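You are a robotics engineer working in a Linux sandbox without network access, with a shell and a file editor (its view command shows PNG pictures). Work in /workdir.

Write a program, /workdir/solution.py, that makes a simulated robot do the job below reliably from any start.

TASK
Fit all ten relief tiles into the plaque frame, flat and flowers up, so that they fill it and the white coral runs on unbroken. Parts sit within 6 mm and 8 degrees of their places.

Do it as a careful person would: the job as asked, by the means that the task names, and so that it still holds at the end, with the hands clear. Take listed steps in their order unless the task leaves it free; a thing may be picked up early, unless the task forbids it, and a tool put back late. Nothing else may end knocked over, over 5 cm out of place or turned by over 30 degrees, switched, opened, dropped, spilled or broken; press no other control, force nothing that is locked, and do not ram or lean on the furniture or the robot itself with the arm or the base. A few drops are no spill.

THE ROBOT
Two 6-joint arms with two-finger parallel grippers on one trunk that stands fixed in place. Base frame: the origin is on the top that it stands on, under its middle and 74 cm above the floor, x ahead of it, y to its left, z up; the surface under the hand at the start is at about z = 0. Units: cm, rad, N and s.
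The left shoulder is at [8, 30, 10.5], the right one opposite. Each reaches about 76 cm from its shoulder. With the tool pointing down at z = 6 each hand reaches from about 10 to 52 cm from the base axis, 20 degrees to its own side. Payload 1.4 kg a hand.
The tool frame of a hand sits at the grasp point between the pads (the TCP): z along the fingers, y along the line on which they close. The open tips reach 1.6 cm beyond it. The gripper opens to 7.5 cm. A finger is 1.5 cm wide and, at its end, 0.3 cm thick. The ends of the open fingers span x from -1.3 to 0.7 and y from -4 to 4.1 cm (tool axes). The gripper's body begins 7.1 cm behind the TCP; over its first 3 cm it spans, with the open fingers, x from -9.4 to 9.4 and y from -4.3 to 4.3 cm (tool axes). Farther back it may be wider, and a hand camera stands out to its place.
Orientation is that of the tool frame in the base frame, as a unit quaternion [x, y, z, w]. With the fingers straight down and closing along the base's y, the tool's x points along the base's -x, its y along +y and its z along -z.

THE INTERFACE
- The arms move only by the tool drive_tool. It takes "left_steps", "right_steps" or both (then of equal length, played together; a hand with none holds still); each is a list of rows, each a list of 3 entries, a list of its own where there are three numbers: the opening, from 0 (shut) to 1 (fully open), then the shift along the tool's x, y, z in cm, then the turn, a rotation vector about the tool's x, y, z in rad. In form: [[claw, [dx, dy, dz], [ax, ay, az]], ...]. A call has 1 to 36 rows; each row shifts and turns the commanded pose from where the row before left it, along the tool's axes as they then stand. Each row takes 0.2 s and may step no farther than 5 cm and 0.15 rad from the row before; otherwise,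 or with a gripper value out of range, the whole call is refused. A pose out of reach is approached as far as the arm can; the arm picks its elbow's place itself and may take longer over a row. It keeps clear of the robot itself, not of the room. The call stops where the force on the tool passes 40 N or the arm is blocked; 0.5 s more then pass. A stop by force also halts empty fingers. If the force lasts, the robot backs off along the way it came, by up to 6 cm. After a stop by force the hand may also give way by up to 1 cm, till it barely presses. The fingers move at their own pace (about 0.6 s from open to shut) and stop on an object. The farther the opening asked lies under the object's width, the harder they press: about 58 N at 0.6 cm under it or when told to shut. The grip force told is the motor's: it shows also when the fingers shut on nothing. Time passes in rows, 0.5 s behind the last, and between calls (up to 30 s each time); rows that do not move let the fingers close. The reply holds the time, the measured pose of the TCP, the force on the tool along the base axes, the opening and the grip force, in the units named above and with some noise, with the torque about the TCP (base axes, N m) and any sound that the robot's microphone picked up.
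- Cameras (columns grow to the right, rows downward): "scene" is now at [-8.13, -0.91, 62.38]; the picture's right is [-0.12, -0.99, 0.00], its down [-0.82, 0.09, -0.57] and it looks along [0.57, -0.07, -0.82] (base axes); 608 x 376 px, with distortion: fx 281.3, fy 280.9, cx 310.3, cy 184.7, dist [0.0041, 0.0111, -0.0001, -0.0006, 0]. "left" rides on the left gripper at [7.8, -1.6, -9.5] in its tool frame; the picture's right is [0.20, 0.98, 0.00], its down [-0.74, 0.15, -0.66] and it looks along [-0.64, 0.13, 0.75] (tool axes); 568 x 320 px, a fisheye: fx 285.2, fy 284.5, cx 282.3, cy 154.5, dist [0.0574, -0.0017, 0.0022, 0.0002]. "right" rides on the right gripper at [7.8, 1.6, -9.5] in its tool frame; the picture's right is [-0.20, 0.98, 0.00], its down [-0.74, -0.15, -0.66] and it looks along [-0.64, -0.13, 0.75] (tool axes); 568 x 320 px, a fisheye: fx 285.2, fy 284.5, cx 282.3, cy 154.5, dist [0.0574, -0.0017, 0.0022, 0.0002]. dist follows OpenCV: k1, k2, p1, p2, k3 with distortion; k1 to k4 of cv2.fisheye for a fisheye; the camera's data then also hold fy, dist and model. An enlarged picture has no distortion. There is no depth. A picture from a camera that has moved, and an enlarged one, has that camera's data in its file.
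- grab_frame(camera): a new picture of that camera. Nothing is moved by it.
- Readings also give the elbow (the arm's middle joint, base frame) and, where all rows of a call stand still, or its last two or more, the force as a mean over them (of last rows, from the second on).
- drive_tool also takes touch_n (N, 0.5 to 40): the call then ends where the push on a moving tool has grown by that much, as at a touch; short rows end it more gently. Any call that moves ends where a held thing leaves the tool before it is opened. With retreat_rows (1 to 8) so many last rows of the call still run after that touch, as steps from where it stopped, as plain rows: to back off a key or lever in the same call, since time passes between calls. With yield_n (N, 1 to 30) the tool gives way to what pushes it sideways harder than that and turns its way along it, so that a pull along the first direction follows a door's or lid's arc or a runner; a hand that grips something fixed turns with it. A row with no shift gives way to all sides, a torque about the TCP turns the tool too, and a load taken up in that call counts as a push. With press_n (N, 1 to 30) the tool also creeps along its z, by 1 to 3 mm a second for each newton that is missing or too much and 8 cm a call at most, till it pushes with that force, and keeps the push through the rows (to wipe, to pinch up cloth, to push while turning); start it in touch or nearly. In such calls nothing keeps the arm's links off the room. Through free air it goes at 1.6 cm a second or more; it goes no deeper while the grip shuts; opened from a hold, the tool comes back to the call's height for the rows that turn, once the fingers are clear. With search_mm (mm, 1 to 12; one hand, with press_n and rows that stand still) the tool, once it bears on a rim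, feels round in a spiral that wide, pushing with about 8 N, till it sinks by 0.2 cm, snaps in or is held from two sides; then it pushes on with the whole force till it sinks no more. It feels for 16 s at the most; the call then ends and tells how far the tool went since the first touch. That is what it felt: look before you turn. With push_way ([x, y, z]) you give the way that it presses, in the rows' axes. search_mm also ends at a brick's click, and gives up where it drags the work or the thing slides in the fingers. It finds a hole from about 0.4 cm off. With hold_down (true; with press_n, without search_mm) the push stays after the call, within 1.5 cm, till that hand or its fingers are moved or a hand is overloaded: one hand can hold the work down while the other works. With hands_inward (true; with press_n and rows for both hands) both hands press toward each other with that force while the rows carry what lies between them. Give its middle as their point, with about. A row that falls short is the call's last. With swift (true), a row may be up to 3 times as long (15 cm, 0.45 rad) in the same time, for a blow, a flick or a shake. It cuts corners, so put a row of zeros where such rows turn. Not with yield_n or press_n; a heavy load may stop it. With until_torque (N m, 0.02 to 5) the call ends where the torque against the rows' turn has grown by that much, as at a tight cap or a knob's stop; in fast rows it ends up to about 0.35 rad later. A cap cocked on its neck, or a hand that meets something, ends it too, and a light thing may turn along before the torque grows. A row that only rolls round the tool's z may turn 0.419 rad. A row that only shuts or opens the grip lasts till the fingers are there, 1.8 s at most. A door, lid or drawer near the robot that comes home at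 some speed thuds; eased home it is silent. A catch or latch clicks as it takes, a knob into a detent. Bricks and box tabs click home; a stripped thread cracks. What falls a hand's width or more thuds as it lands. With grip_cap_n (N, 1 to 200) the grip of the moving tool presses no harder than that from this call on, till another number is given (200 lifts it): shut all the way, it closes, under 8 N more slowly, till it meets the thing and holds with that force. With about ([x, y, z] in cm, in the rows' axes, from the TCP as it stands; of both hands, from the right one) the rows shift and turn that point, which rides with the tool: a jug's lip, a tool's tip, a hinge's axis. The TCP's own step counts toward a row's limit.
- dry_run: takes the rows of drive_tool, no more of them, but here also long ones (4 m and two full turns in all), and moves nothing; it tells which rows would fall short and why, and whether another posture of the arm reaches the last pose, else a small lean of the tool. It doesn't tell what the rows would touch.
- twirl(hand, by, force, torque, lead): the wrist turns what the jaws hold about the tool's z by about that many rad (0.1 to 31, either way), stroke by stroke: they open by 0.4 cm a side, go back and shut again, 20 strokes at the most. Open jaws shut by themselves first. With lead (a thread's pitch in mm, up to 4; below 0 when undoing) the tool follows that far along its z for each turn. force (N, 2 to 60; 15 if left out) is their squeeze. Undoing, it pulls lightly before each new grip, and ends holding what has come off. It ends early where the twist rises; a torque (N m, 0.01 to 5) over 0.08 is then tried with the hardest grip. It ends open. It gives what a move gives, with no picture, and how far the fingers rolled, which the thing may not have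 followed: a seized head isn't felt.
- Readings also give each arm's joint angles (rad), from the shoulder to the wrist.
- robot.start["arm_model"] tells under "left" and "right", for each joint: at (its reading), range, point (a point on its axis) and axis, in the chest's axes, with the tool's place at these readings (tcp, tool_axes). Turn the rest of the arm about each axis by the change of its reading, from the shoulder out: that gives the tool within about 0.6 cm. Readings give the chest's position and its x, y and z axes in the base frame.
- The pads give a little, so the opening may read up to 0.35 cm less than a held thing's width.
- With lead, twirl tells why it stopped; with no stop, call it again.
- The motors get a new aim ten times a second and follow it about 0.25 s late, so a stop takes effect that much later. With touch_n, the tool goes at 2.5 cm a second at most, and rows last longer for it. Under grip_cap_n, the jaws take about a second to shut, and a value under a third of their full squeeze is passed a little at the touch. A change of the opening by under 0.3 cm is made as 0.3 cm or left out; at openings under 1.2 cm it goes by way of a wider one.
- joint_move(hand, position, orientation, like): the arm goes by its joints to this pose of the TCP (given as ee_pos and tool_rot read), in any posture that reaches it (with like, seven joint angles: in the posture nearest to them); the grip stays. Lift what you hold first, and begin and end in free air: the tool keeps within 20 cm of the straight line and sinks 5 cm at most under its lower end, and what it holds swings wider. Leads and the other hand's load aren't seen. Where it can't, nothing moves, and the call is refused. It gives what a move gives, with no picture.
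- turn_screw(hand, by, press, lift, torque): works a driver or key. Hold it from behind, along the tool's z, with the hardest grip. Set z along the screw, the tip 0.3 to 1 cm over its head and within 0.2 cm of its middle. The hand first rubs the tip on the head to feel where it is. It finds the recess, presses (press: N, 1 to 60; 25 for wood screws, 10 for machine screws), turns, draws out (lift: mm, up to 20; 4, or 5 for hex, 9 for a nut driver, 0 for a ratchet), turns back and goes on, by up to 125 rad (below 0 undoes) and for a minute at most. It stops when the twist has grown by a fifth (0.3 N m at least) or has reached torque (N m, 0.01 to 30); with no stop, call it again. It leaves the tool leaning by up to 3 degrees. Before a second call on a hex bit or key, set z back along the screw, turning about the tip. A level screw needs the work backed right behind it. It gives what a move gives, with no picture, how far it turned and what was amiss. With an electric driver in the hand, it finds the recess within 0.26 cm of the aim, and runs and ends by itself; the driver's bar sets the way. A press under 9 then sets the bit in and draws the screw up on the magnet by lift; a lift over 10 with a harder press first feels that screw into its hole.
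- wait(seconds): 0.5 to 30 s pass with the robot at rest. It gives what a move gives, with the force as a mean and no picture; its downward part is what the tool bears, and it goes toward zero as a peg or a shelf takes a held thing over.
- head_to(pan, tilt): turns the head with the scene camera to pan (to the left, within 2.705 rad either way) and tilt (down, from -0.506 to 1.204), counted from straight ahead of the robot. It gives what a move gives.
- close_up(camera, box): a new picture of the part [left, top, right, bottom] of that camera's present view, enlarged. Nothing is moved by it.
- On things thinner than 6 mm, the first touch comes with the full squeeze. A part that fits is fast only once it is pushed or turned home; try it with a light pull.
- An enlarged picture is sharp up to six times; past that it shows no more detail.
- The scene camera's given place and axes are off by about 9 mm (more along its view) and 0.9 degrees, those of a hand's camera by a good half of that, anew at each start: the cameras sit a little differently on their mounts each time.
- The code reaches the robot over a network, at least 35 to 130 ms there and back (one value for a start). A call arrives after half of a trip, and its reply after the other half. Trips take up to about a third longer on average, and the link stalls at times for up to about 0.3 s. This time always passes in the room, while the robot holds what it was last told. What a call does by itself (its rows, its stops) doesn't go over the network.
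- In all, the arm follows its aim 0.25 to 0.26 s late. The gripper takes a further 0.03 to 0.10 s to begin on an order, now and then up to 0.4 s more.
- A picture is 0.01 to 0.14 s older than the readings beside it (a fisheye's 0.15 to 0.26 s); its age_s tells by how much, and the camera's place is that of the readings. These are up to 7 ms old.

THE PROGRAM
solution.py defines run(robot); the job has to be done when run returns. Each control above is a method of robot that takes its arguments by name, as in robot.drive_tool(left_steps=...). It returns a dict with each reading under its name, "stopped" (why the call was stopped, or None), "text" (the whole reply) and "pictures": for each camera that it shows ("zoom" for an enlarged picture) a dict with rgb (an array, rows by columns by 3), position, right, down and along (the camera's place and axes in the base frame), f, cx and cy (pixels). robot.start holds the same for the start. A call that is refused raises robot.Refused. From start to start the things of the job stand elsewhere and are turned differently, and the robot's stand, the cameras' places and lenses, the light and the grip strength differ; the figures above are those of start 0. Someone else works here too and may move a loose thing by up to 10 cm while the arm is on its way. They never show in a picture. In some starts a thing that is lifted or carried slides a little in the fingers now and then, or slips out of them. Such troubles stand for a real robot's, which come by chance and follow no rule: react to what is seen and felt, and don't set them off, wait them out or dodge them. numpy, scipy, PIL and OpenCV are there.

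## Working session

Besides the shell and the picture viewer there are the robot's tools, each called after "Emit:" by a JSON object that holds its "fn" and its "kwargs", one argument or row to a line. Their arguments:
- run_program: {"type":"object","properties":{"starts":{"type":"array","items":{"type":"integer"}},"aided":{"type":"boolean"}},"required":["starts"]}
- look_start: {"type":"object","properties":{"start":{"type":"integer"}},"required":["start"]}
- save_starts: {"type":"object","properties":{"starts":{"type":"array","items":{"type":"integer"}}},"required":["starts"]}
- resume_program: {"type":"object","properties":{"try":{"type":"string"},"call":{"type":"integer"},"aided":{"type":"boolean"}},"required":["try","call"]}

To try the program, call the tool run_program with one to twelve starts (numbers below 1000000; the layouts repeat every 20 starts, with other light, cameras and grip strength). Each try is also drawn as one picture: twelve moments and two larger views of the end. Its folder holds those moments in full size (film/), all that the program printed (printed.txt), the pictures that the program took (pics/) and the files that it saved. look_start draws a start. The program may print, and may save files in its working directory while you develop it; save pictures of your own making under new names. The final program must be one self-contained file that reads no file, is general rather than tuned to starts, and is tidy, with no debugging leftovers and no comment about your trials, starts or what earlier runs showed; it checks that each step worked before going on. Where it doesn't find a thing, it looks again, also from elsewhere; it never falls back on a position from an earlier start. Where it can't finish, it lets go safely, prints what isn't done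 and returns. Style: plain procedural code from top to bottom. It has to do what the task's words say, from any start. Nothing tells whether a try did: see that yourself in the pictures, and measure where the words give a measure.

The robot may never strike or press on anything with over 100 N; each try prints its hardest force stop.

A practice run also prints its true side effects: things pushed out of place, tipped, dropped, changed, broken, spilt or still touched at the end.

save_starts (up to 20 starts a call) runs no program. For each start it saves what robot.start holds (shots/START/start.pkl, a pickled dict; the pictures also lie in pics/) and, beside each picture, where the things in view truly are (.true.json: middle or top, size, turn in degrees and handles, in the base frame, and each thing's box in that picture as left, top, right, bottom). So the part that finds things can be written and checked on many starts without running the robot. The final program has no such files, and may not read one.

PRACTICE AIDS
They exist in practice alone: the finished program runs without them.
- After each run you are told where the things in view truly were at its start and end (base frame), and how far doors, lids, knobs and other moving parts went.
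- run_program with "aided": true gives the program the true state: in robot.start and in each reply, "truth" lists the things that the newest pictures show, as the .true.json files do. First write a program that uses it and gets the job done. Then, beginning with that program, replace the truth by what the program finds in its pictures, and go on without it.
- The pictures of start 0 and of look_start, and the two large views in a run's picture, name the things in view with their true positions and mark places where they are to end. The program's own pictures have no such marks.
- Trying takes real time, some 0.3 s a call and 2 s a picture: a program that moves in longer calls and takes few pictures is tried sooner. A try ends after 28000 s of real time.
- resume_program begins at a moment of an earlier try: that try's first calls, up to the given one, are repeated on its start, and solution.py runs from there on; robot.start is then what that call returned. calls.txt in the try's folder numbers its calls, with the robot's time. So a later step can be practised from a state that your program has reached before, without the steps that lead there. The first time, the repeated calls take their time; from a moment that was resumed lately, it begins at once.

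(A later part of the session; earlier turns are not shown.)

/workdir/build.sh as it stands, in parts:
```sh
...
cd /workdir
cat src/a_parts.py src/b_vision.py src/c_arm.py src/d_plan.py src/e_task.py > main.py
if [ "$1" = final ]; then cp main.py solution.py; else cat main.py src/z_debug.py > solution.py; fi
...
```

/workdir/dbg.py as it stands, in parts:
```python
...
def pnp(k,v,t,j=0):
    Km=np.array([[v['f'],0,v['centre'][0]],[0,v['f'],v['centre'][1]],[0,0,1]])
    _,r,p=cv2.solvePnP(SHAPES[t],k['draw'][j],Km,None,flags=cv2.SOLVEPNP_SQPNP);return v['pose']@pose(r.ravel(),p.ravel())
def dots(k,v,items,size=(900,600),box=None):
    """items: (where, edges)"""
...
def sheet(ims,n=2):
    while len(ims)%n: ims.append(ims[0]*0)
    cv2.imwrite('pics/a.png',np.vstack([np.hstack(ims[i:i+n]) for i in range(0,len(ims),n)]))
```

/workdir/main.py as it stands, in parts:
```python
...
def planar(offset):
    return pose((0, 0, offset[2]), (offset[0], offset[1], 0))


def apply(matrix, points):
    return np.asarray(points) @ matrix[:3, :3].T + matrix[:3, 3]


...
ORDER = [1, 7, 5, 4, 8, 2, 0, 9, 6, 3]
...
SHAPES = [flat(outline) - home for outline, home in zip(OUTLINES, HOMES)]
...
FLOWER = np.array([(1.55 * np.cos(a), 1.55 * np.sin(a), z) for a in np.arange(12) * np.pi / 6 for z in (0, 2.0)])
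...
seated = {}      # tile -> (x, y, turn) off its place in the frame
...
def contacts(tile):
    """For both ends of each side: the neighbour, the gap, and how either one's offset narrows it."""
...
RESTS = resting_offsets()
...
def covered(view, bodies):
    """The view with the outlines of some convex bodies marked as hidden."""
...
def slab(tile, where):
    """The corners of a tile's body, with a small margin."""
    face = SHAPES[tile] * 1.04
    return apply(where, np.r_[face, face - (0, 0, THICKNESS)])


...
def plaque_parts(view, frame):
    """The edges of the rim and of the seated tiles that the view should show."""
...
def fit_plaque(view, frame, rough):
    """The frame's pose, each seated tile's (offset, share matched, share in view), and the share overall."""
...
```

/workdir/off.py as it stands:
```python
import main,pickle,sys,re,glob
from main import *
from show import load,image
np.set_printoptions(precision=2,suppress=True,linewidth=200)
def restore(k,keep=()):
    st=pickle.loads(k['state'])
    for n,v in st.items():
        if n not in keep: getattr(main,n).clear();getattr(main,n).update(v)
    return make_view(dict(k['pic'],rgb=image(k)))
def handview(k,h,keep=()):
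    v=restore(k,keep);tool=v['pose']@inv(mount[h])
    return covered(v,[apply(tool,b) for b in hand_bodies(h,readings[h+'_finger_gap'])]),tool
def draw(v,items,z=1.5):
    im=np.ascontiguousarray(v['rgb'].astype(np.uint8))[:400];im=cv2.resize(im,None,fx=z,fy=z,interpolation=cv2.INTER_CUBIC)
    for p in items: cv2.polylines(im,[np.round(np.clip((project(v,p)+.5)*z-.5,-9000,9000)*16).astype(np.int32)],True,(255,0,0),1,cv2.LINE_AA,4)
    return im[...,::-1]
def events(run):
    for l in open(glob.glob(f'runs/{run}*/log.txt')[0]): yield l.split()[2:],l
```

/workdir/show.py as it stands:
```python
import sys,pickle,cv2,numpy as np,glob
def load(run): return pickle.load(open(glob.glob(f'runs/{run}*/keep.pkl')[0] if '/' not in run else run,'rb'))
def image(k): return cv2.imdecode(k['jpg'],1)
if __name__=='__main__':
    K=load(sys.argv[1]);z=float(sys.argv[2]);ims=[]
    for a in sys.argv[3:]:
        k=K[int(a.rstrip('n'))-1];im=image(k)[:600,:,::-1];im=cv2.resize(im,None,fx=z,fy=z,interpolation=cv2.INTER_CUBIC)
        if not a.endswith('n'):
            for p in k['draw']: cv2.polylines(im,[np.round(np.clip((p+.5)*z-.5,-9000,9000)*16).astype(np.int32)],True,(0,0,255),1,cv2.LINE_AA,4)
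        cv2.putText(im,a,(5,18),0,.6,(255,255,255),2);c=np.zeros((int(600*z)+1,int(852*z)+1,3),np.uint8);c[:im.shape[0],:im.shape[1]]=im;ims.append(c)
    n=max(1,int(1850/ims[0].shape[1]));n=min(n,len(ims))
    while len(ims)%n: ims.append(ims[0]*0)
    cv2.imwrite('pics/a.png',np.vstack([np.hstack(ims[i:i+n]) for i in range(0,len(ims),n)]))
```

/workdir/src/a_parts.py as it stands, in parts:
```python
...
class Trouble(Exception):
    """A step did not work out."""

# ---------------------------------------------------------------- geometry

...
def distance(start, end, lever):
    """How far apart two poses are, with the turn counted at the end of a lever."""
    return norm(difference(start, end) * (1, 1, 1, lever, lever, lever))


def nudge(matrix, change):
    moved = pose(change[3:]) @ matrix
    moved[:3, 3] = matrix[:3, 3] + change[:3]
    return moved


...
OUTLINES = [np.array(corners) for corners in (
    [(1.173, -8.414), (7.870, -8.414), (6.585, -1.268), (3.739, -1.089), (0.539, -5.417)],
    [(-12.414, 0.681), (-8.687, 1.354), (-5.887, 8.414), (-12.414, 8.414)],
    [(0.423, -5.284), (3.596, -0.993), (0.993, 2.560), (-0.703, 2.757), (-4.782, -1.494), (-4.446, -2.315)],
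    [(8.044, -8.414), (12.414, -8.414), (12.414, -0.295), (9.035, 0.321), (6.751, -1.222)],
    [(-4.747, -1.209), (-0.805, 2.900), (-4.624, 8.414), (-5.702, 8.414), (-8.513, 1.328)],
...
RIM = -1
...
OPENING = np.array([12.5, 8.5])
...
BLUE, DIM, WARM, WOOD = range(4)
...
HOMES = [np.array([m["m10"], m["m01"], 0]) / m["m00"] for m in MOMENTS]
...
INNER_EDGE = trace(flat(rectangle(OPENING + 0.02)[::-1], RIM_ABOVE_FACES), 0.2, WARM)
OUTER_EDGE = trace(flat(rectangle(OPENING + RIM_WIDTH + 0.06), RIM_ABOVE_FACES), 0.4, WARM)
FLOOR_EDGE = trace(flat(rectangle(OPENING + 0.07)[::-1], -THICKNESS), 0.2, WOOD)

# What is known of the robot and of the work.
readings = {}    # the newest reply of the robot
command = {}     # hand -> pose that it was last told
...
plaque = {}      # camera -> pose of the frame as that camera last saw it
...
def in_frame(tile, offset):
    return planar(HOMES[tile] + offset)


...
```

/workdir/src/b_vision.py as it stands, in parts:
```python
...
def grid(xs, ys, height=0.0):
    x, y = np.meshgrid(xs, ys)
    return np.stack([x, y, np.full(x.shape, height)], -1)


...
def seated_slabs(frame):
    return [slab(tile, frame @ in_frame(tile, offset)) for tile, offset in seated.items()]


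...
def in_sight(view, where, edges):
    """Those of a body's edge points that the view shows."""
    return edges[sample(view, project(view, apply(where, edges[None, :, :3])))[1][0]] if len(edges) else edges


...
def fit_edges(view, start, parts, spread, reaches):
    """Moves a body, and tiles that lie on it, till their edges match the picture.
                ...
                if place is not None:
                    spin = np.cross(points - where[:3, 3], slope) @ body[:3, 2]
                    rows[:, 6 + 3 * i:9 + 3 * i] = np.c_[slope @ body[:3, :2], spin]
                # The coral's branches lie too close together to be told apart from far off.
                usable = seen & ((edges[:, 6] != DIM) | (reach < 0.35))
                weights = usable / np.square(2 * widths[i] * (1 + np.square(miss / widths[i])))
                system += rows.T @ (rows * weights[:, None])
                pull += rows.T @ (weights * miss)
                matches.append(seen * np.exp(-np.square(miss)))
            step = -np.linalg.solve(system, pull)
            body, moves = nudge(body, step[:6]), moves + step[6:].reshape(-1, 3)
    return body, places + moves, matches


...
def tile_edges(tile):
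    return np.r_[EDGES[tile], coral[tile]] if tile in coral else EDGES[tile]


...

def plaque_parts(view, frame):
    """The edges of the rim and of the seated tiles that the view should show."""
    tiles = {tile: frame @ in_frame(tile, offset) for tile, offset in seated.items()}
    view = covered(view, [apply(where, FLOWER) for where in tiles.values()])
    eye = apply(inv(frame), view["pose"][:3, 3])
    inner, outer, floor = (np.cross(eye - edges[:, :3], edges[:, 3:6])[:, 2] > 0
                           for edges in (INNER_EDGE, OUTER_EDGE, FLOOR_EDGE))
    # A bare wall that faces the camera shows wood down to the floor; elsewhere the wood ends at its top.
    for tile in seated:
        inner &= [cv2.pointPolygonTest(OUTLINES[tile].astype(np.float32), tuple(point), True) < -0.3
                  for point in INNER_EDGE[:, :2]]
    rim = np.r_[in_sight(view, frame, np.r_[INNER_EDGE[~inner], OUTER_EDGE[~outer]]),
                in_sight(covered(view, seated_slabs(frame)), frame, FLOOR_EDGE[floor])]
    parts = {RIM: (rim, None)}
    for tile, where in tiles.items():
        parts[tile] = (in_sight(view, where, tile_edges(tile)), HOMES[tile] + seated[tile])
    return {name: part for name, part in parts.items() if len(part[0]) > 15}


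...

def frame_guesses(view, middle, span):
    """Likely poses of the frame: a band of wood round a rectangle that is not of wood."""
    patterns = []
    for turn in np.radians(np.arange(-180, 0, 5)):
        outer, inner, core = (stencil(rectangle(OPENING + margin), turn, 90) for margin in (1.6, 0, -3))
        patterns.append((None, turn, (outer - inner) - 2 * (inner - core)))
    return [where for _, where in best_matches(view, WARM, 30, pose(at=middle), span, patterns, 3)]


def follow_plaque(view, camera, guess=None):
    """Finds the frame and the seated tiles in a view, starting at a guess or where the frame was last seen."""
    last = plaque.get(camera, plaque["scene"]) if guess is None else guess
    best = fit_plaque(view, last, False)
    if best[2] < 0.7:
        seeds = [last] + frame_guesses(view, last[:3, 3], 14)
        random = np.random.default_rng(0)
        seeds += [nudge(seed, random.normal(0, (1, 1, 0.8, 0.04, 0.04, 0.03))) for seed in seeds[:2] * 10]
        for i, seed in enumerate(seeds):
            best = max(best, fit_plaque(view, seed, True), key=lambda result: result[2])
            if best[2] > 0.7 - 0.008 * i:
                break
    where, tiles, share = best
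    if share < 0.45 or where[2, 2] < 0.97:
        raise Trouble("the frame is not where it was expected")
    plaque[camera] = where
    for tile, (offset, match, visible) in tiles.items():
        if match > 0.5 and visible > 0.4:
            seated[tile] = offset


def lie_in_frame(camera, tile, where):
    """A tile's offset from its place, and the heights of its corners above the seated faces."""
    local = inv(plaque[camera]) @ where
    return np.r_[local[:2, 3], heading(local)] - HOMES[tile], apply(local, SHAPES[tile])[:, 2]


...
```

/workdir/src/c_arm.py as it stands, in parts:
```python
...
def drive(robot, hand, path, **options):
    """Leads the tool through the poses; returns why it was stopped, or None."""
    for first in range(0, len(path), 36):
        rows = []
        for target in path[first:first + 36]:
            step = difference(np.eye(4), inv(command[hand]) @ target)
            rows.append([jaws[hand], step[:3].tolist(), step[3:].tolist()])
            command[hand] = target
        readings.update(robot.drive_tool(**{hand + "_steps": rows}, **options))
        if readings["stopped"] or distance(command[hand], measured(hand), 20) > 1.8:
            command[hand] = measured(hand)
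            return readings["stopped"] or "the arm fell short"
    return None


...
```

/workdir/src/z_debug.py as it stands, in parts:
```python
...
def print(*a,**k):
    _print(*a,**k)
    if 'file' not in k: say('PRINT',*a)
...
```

```bash
cd /workdir && cat > pl.py <<'E'
from dbg import *
import sys
run=sys.argv[1];K=load(run);ims=[]
hands={}
for w,l in events(run):
    if w and w[0]=='plaque': hands[int(w[1][1:])]=w[2]
for i in map(int,sys.argv[2:]):
    k=K[i-1];h=hands[i];v,tool=handview(k,h)
    st=pickle.loads(K[i]['state']);fr=st['plaque'][h]
    v0=v
    if len(k['draw'])>2+len(seated):
        t=[t for t in ORDER if t not in seated and len(SHAPES[t])==len(k['draw'][0])][0];w=pnp(k,v,t);v=covered(v,[slab(t,w),apply(w,FLOWER)])
    fr,tiles,sh=fit_plaque(v,fr,False)
    for t,x in tiles.items(): seated[t]=x[0]
    parts=plaque_parts(v,fr);print(i,sh,{t:(round(x[1],2),round(x[2],2)) for t,x in tiles.items()})
    ims.append(dots(k,v,[(fr if p is None else fr@planar(p),e) for e,p in parts.values()],(930,560)))
sheet(ims)
E
python3 pl.py 010_start1 132 166 217 225
```

```text
132 0.4823103863228627 {1: (np.float64(0.44), 0.73), 7: (np.float64(0.19), 0.88), 5: (np.float64(0.16), 0.93), 4: (np.float64(0.25), 0.57), 8: (np.float64(0.16), 0.16)}
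166 0.44660346477675483 {1: (np.float64(0.46), 0.36), 7: (np.float64(0.0), 0.06), 5: (np.float64(0.5), 0.52), 4: (np.float64(0.39), 0.74), 8: (np.float64(0.53), 0.86), 2: (np.float64(0.18), 0.86), 0: (np.float64(0.63), 1.0)}
217 0.5738035201867197 {1: (np.float64(0.68), 0.27), 7: (np.float64(0.37), 0.78), 5: (np.float64(0.58), 0.8), 4: (np.float64(0.7), 0.1), 8: (np.float64(0.25), 0.1), 2: (np.float64(0.09), 0.2), 0: (np.float64(0.12), 0.36), 9: (np.float64(0.3), 0.07), 6: (np.float64(0.0), 0.29)}
225 0.5515758623161768 {1: (np.float64(0.17), 0.18), 7: (np.float64(0.27), 0.72), 5: (np.float64(0.58), 0.82), 2: (np.float64(0.28), 0.17), 0: (np.float64(0.26), 0.46), 9: (np.float64(0.85), 0.24), 6: (np.float64(0.95), 0.31)}
```

View /workdir/pics/a.png

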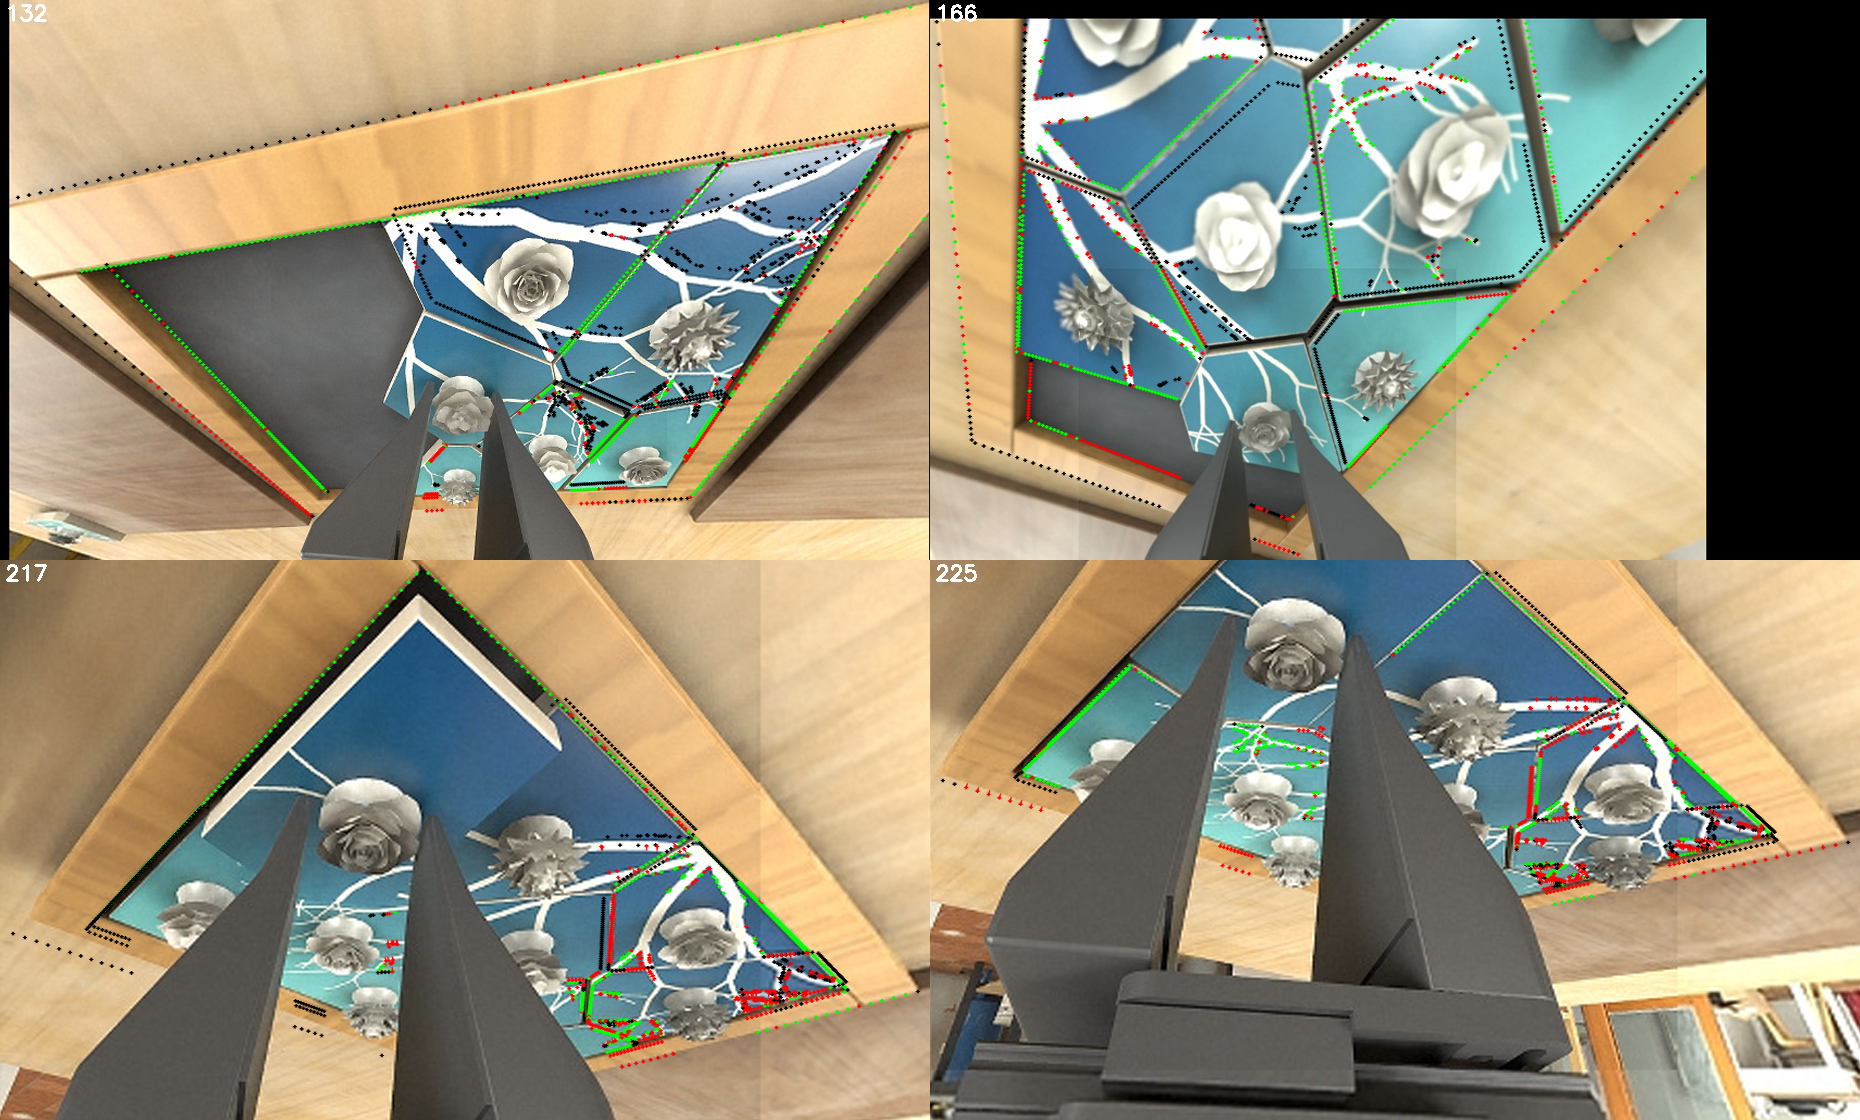

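```bash
cd /workdir && python3 pl.py 010_start4 203 228 && cp pics/a.png pics/b.png && python3 pl.py 010_start3 156 168 && python3 -c "
import cv2,numpy as np
cv2.imwrite('pics/a.png',np.vstack([cv2.imread('pics/b.png'),cv2.imread('pics/a.png')]))"
```

```text
203 0.4419253391239677 {5: (np.float64(0.42), 0.22), 8: (np.float64(0.91), 0.33), 6: (np.float64(0.7), 0.75)}
228 0.48665871193687565 {1: (np.float64(0.8), 0.59), 5: (np.float64(0.51), 0.86), 4: (np.float64(0.85), 0.71), 8: (np.float64(0.94), 0.73), 6: (np.float64(0.87), 0.97), 3: (np.float64(0.69), 0.92), 7: (np.float64(0.67), 0.93), 2: (np.float64(0.73), 0.95), 0: (np.float64(0.8), 0.94)}
156 0.5361097921595398 {1: (np.float64(0.86), 0.32), 7: (np.float64(0.79), 0.08), 5: (np.float64(0.6), 0.2), 4: (np.float64(0.46), 0.78), 8: (np.float64(0.72), 0.66), 2: (np.float64(0.74), 0.82), 0: (np.float64(0.48), 0.79)}
168 0.5392041431273067 {4: (np.float64(0.59), 0.14), 8: (np.float64(0.74), 0.84), 2: (np.float64(0.63), 0.57), 0: (np.float64(0.58), 0.89), 9: (np.float64(0.71), 1.0)}
```

View /workdir/pics/a.png

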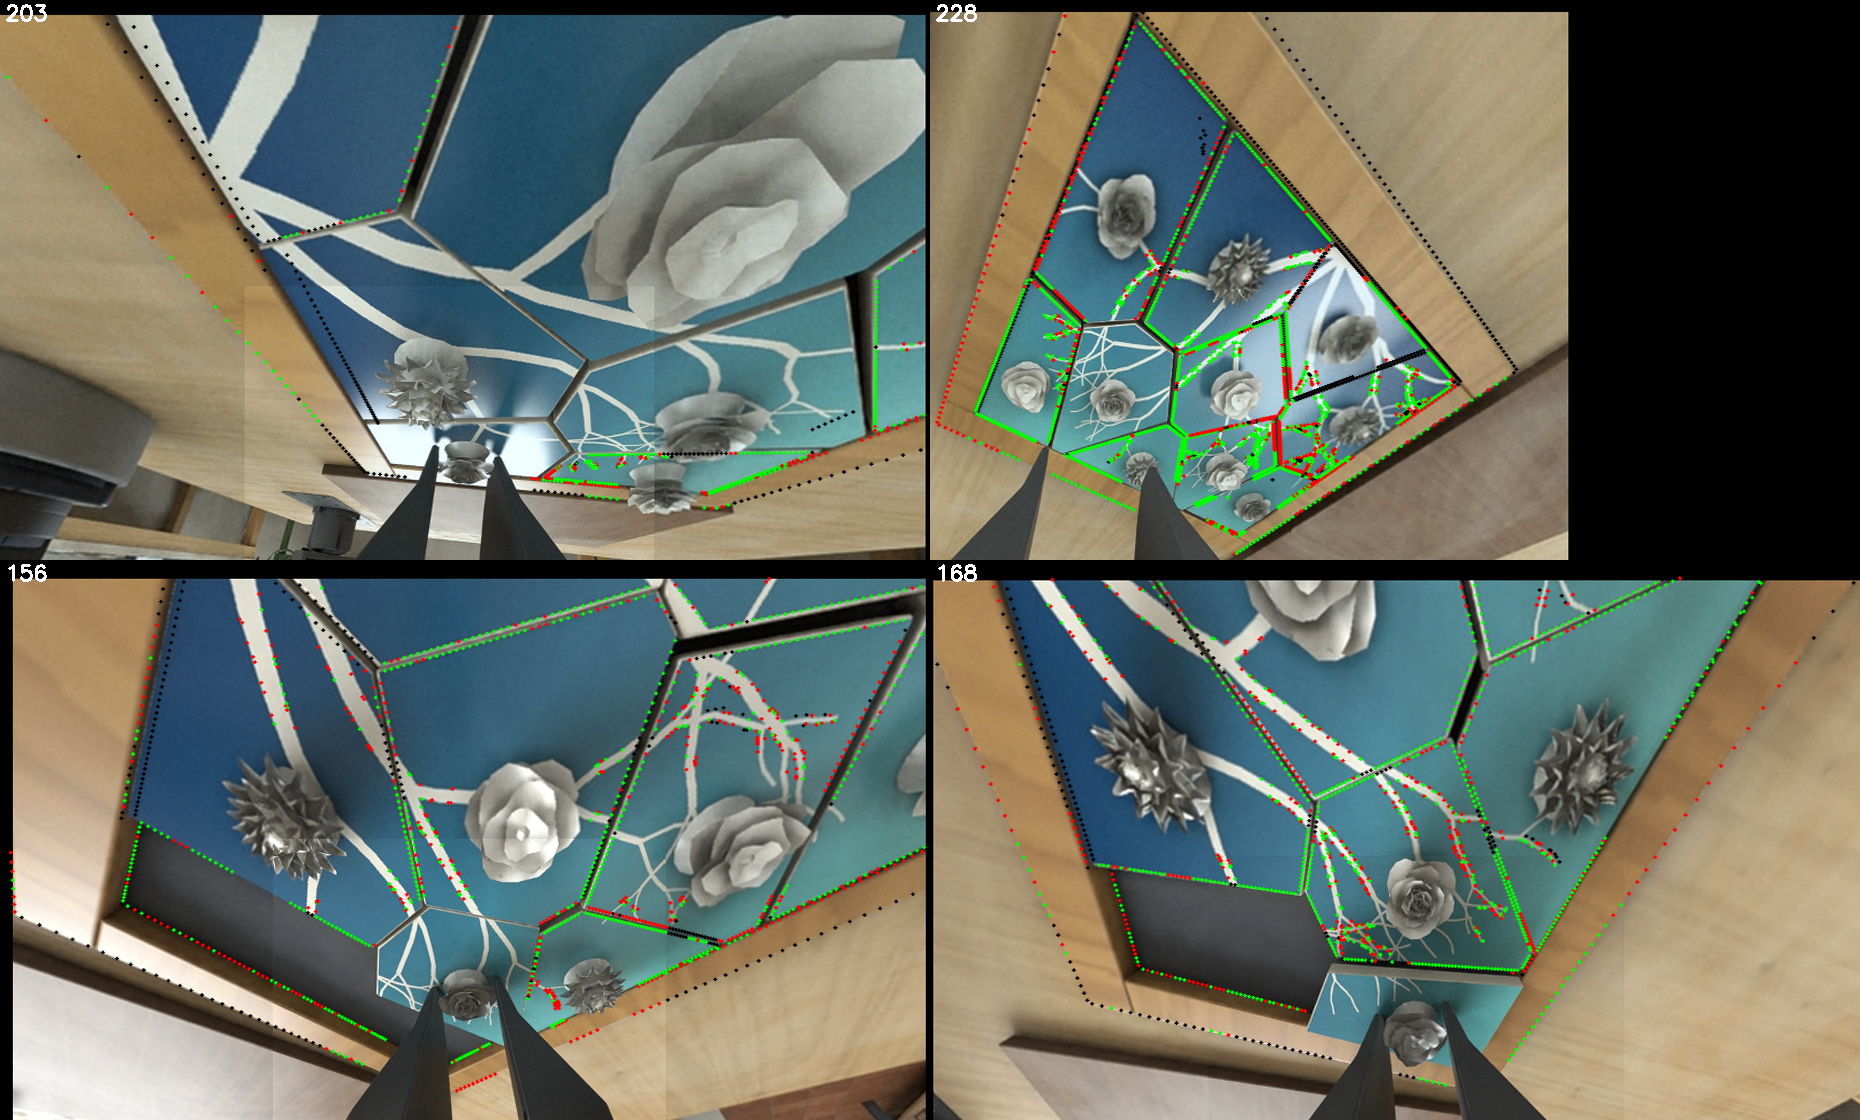

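```bash
cd /workdir && cp -r src src_v2 && python3 - <<'E'
import re
s=open('src/b_vision.py').read()
a=s.index('def plaque_parts');b=s.index('def frame_guesses')
s=s[:a]+'''def plaque_parts(view, frame, offsets):
    """The edges of the rim and of the seated tiles that the view should show."""
    tiles = {tile: frame @ in_frame(tile, offset) for tile, offset in offsets.items()}
    view = covered(view, [apply(where, FLOWER) for where in tiles.values()])
    eye = apply(inv(frame), view["pose"][:3, 3])
    inner, outer, floor = (np.cross(eye - edges[:, :3], edges[:, 3:6])[:, 2] > 0
                           for edges in (INNER_EDGE, OUTER_EDGE, FLOOR_EDGE))
    # A bare wall that faces the camera shows wood down to the floor; elsewhere the wood ends at its top.
    inner &= np.isin(TILE_AT_WALL, list(offsets), invert=True)
    rim = np.r_[in_sight(view, frame, np.r_[INNER_EDGE[~inner], OUTER_EDGE[~outer]]),
                in_sight(covered(view, seated_slabs(frame)), frame, FLOOR_EDGE[floor])]
    parts = {RIM: (rim, None)}
    for tile, where in tiles.items():
        parts[tile] = (in_sight(view, where, tile_edges(tile)), HOMES[tile] + offsets[tile])
    return {name: part for name, part in parts.items() if len(part[0]) > 15}


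def fit_plaque(view, frame, offsets, rough=False):
    """The share of the edges that match, the frame's pose, and each seated tile's (offset, share, points in view)."""
    for reaches in ((5, 4, 3), (2.5, 1.8, 1.2), (0.9, 0.7), (0.55, 0.4), (0.25, 0.15, 0.1))[0 if rough else 3:]:
        parts = plaque_parts(view, frame, offsets)
        if RIM not in parts:
            return 0.0, frame, {}
        inner = (abs(parts[RIM][0][:, :2]) < OPENING + 1).all(1)
        if reaches[0] > 1 and inner.any():
            parts = {RIM: (np.c_[parts[RIM][0][inner, :6], np.full(inner.sum(), WOOD)], None)}
        frame, places, matches = fit_edges(view, frame, list(parts.values()), (1.5, 1.5, 1, 0.06, 0.06, 0.06), reaches)
    tiles = {name: (place - HOMES[name], match.mean(), len(match))
             for name, place, match in zip(parts, places, matches) if name != RIM}
    every = np.concatenate(matches)
    return (matches[0][inner].sum() + every.sum()) / max(inner.sum() + len(every), 200), frame, tiles


def refit_nudged(view, frame, tiles):
    """Fits the frame again after looking round their places for the seated tiles that match badly."""
    offsets = dict(seated)
    for tile, (edges, _) in plaque_parts(view, frame, seated).items():
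        if tile in tiles and tiles[tile][1] < 0.6 and len(edges) > 60:
            fits = [fit_edges(view, frame, [(edges, HOMES[tile] + shift)], [0.001] * 6, (0.25, 0.15, 0.1))
                    for shift in grid((-0.3, 0, 0.3), (-0.3, 0, 0.3)).reshape(-1, 3)]
            _, (place,), (match,) = max(fits, key=lambda fit: fit[2][0].mean())
            if match.mean() > tiles[tile][1] + 0.08:
                offsets[tile] = place - HOMES[tile]
    return fit_plaque(view, frame, offsets)


'''+s[b:]
a=s.index('def follow_plaque');b=s.index('def lie_in_frame')
s=s[:a]+'''def follow_plaque(view, camera, guess=None):
    """Finds the frame and the seated tiles in a view, starting at a guess or where the frame was last seen."""
    last = plaque.get(camera, plaque["scene"]) if guess is None else guess
    best = fit_plaque(view, last, seated)
    if best[0] < 0.65:
        seeds = [last] + frame_guesses(view, last[:3, 3], 14)
        random = np.random.default_rng(0)
        seeds += [nudge(seed, random.normal(0, (1, 1, 0.8, 0.04, 0.04, 0.03))) for seed in seeds[:2] * 10]
        for i, seed in enumerate(seeds):
            best = max(best, fit_plaque(view, seed, seated, True), key=first)
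            if best[0] > 0.65 - 0.008 * i:
                break
    for _ in range(2):
        if any(match < 0.6 for _, match, _ in best[2].values()):
            best = max(best, refit_nudged(view, *best[1:]), key=first)
    share, where, tiles = best
    if share < 0.42 or where[2, 2] < 0.97:
        raise Trouble("the frame is not where it was expected")
    plaque[camera] = where
    for tile, (offset, match, points) in tiles.items():
        if match > 0.5 and points > 0.4 * len(tile_edges(tile)):
            seated[tile] = offset


'''+s[b:]
s=s.replace("matches.append(seen * np.exp(-np.square(miss)))","matches.append(seen * np.exp(-np.square(miss / np.maximum(0.05 * view[\"f\"] / depth, 1))))")
open('src/b_vision.py','w').write(s)
s=open('src/a_parts.py').read()
s=s.replace("import cv2\n","from operator import itemgetter\n\nimport cv2\n",1)
s=s.replace("# ---------------------------------------------------------------- geometry","first = itemgetter(0)\n\n\n# ---------------------------------------------------------------- geometry")
s=s.replace("\n# What is known of the robot","TILE_AT_WALL = [np.argmax([cv2.pointPolygonTest(outline.astype(np.float32), tuple(point), True) for outline in OUTLINES])\n                for point in INNER_EDGE[:, :2]]\n\n# What is known of the robot")
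open('src/a_parts.py','w').write(s)
s=open('src/c_arm.py').read()
s=s.replace("for first in range(0, len(path), 36):","for start in range(0, len(path), 36):").replace("path[first:first + 36]","path[start:start + 36]")
open('src/c_arm.py','w').write(s)
E
./build.sh; cat > rp2.py <<'E'
from dbg import *
import sys,time
cv2.setNumThreads(1)
run=sys.argv[1];K=load(run);tmax=float(sys.argv[2]);out=[]
hands={};held={}
for w,l in events(run):
    if w and w[0]=='plaque' and float(l.split()[0])<tmax: hands[int(w[1][1:])]=w[2]
    if w and w[0]=='held': held[int(w[2][1:])]=int(w[1])
fp=main.fit_plaque;log=[]
def g(*a):
    r=fp(*a);log.append(r);return r
main.fit_plaque=g
mine={};pl={}
for i,h in hands.items():
    k=K[i-1]
    if h=='scene': continue
    v,tool=handview(k,h);plaque.update(pl)
    for t in seated:
        if t in mine: seated[t]=mine[t]
    if i in held: t=held[i];w=pnp(k,v,t);v=covered(v,[slab(t,w),apply(w,FLOWER)])
    log.clear();t0=time.time()
    try: follow_plaque(v,h)
    except Trouble: print('TROUBLE',i)
    b=max(log,key=first);wrong=max([r[0] for r in log if distance(r[1],b[1],10)>1.2]+[0])
    old=pickle.loads(K[i]['state'])['plaque'][h];d=0
    if i in held: d=norm((inv(old)@w-inv(plaque[h])@w)[:2,3])
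    mine=dict(seated);pl[h]=plaque.get(h,plaque['scene'])
    out.append((i,b[0],wrong,len(log),time.time()-t0,d,np.mean([x[1] for x in b[2].values()]) if b[2] else np.nan))
R=np.array(out);np.set_printoptions(suppress=True)
print(run,len(R),'fits',R[:,3].sum(),'time',R[:,4].mean().round(2),'share pct',np.percentile(R[:,1],[0,5,25,50,75]).round(2),'wrong',np.percentile(R[:,2],[90,97,100]).round(2),'tiles',np.nanpercentile(R[:,6],[0,2,5,25,50]).round(2))
for r in R[(R[:,1]<0.52)|(R[:,2]>0.45)|(R[:,5]>0.15)]: print('   ',' '.join('%.2f'%x for x in r))
E
export OMP_NUM_THREADS=1 OPENBLAS_NUM_THREADS=1; (python3 rp2.py 010_start1 2000; python3 rp2.py 010_start2 2000) > o1.txt 2>&1 & (python3 rp2.py 010_start3 1080; python3 rp2.py 010_start4 890) > o2.txt 2>&1; wait; cat o1.txt o2.txt
```

```text
Traceback (most recent call last):
  File "/workdir/rp2.py", line 25, in <module>
    old=pickle.loads(K[i]['state'])['plaque'][h];d=0
                     ~^^^
IndexError: list index out of range
Traceback (most recent call last):
  File "/workdir/rp2.py", line 25, in <module>
    old=pickle.loads(K[i]['state'])['plaque'][h];d=0
                     ~^^^
IndexError: list index out of range
010_start3 163 fits 401.0 time 0.16 share pct [0.62 0.66 0.69 0.7  0.72] wrong [0.   0.07 0.17] tiles [0.2  0.61 0.66 0.69 0.72]
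010_start4 92 fits 480.0 time 0.32 share pct [0.52 0.55 0.64 0.71 0.78] wrong [0.18 0.3  0.42] tiles [0.51 0.56 0.6  0.67 0.73]
    184.00 0.61 0.29 15.00 1.21 0.22 0.61
    193.00 0.58 0.18 14.00 0.84 0.15 0.61
    195.00 0.59 0.18 12.00 0.73 0.15 0.65
    203.00 0.52 0.12 21.00 1.32 0.14 0.67
    204.00 0.52 0.13 20.00 1.24 0.15 0.67
```

```bash
cd /workdir && sed -i "s/old=pickle.loads(K\[i\]\['state'\])\['plaque'\]\[h\]/old=pickle.loads(K[min(i,len(K)-1)]['state'])['plaque'][h]/" rp2.py; export OMP_NUM_THREADS=1 OPENBLAS_NUM_THREADS=1; python3 rp2.py 010_start1 2000 > o1.txt 2>&1 & python3 rp2.py 010_start2 2000 > o2.txt 2>&1; wait; cat o1.txt o2.txt
```

```text
010_start1 116 fits 389.0 time 0.23 share pct [0.58 0.6  0.66 0.7  0.74] wrong [0.19 0.21 0.4 ] tiles [0.54 0.57 0.6  0.67 0.72]
    128.00 0.67 0.21 24.00 1.83 0.34 0.54
    129.00 0.75 0.00 3.00 0.24 0.35 0.63
    130.00 0.74 0.00 3.00 0.18 0.36 0.62
    131.00 0.74 0.00 3.00 0.18 0.33 0.62
    132.00 0.75 0.00 3.00 0.19 0.39 0.62
    133.00 0.74 0.00 3.00 0.17 0.40 0.63
    142.00 0.61 0.21 15.00 1.02 0.44 0.60
    143.00 0.59 0.22 12.00 0.84 0.22 0.59
    146.00 0.58 0.17 13.00 0.99 0.15 0.60
    147.00 0.59 0.21 12.00 0.93 0.15 0.58
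    148.00 0.59 0.19 12.00 0.87 0.19 0.61
    149.00 0.61 0.20 10.00 0.72 0.19 0.65
    150.00 0.64 0.21 6.00 0.43 0.20 0.70
    151.00 0.66 0.00 1.00 0.03 0.21 0.76
    152.00 0.66 0.00 1.00 0.03 0.21 0.76
    153.00 0.67 0.00 1.00 0.03 0.21 0.77
    161.00 0.68 0.00 3.00 0.26 0.17 0.70
    162.00 0.68 0.00 3.00 0.34 0.20 0.70
    163.00 0.66 0.00 3.00 0.34 0.21 0.72
    164.00 0.65 0.00 3.00 0.33 0.22 0.72
    165.00 0.65 0.00 5.00 0.56 0.23 0.72
    166.00 0.66 0.00 3.00 0.33 0.22 0.72
    167.00 0.62 0.16 10.00 0.93 0.21 0.70
    168.00 0.63 0.14 7.00 0.64 0.21 0.72
    169.00 0.62 0.16 8.00 0.70 0.21 0.71
    178.00 0.64 0.00 6.00 0.46 0.26 0.67
    179.00 0.64 0.00 5.00 0.40 0.20 0.68
    181.00 0.66 0.00 1.00 0.04 0.16 0.74
    183.00 0.67 0.00 1.00 0.03 0.15 0.71
    186.00 0.68 0.00 1.00 0.03 0.16 0.72
    201.00 0.77 0.00 1.00 0.05 2.07 0.80
    212.00 0.76 0.00 3.00 0.13 0.30 0.72
    216.00 0.70 0.00 3.00 0.12 0.22 0.67
    217.00 0.74 0.00 3.00 0.13 0.20 0.64
    218.00 0.73 0.00 3.00 0.13 0.36 0.76
010_start2 94 fits 314.0 time 0.23 share pct [0.58 0.6  0.66 0.71 0.74] wrong [0.14 0.17 0.21] tiles [0.56 0.57 0.58 0.64 0.72]
    50.00 0.72 0.00 2.00 0.15 0.29 0.62
    155.00 0.61 0.15 11.00 0.89 0.27 0.69
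```

```bash
cd /workdir && python3 - <<'E'
from off import *
print(RESTS*[1,1,57])
rows=[];gaps=[]
for t in ORDER:
    for o,g,a,b in contacts(t):
        r=np.zeros((10,3));r[t]=a
        if o!=RIM: r[o]-=b
        rows.append(r.ravel());gaps.append(g)
for t in range(10):
    best=[]
    for a in np.arange(16)*np.pi/8:
        c=np.zeros((10,3));c[t,:2]=np.cos(a),np.sin(a)
        best.append(-linprog(-c.ravel(),rows,gaps,bounds=(None,None)).fun)
    c=np.zeros((10,3));c[t,2]=1
    print(t,np.max(best).round(2),np.argmax(best)*22.5,-57*linprog(-c.ravel(),rows,gaps,bounds=(None,None)).fun)
E
```

```text
[[-0.2  -0.08  0.  ]
 [-0.08  0.08  0.  ]
 [-0.04  0.    0.  ]
 [ 0.    0.    0.  ]
 [ 0.    0.    0.  ]
 [-0.04 -0.08  0.  ]
 [ 0.08  0.08  0.  ]
 [-0.08  0.    0.  ]
 [ 0.    0.08  0.  ]
 [-0.25  0.01 -0.  ]]
0 0.65 180.0 3.9236168547829804
1 1.08 0.0 3.2597490146441026
2 0.62 270.0 8.621211434332205
3 0.82 180.0 6.174726988237412
4 0.9 0.0 7.20916364783583
5 0.64 90.0 5.097194357533275
6 0.82 180.0 6.101520280330189
7 0.69 0.0 5.10027816795441
8 0.7 270.0 4.969727397440728
9 0.65 180.0 6.585816446068876
```

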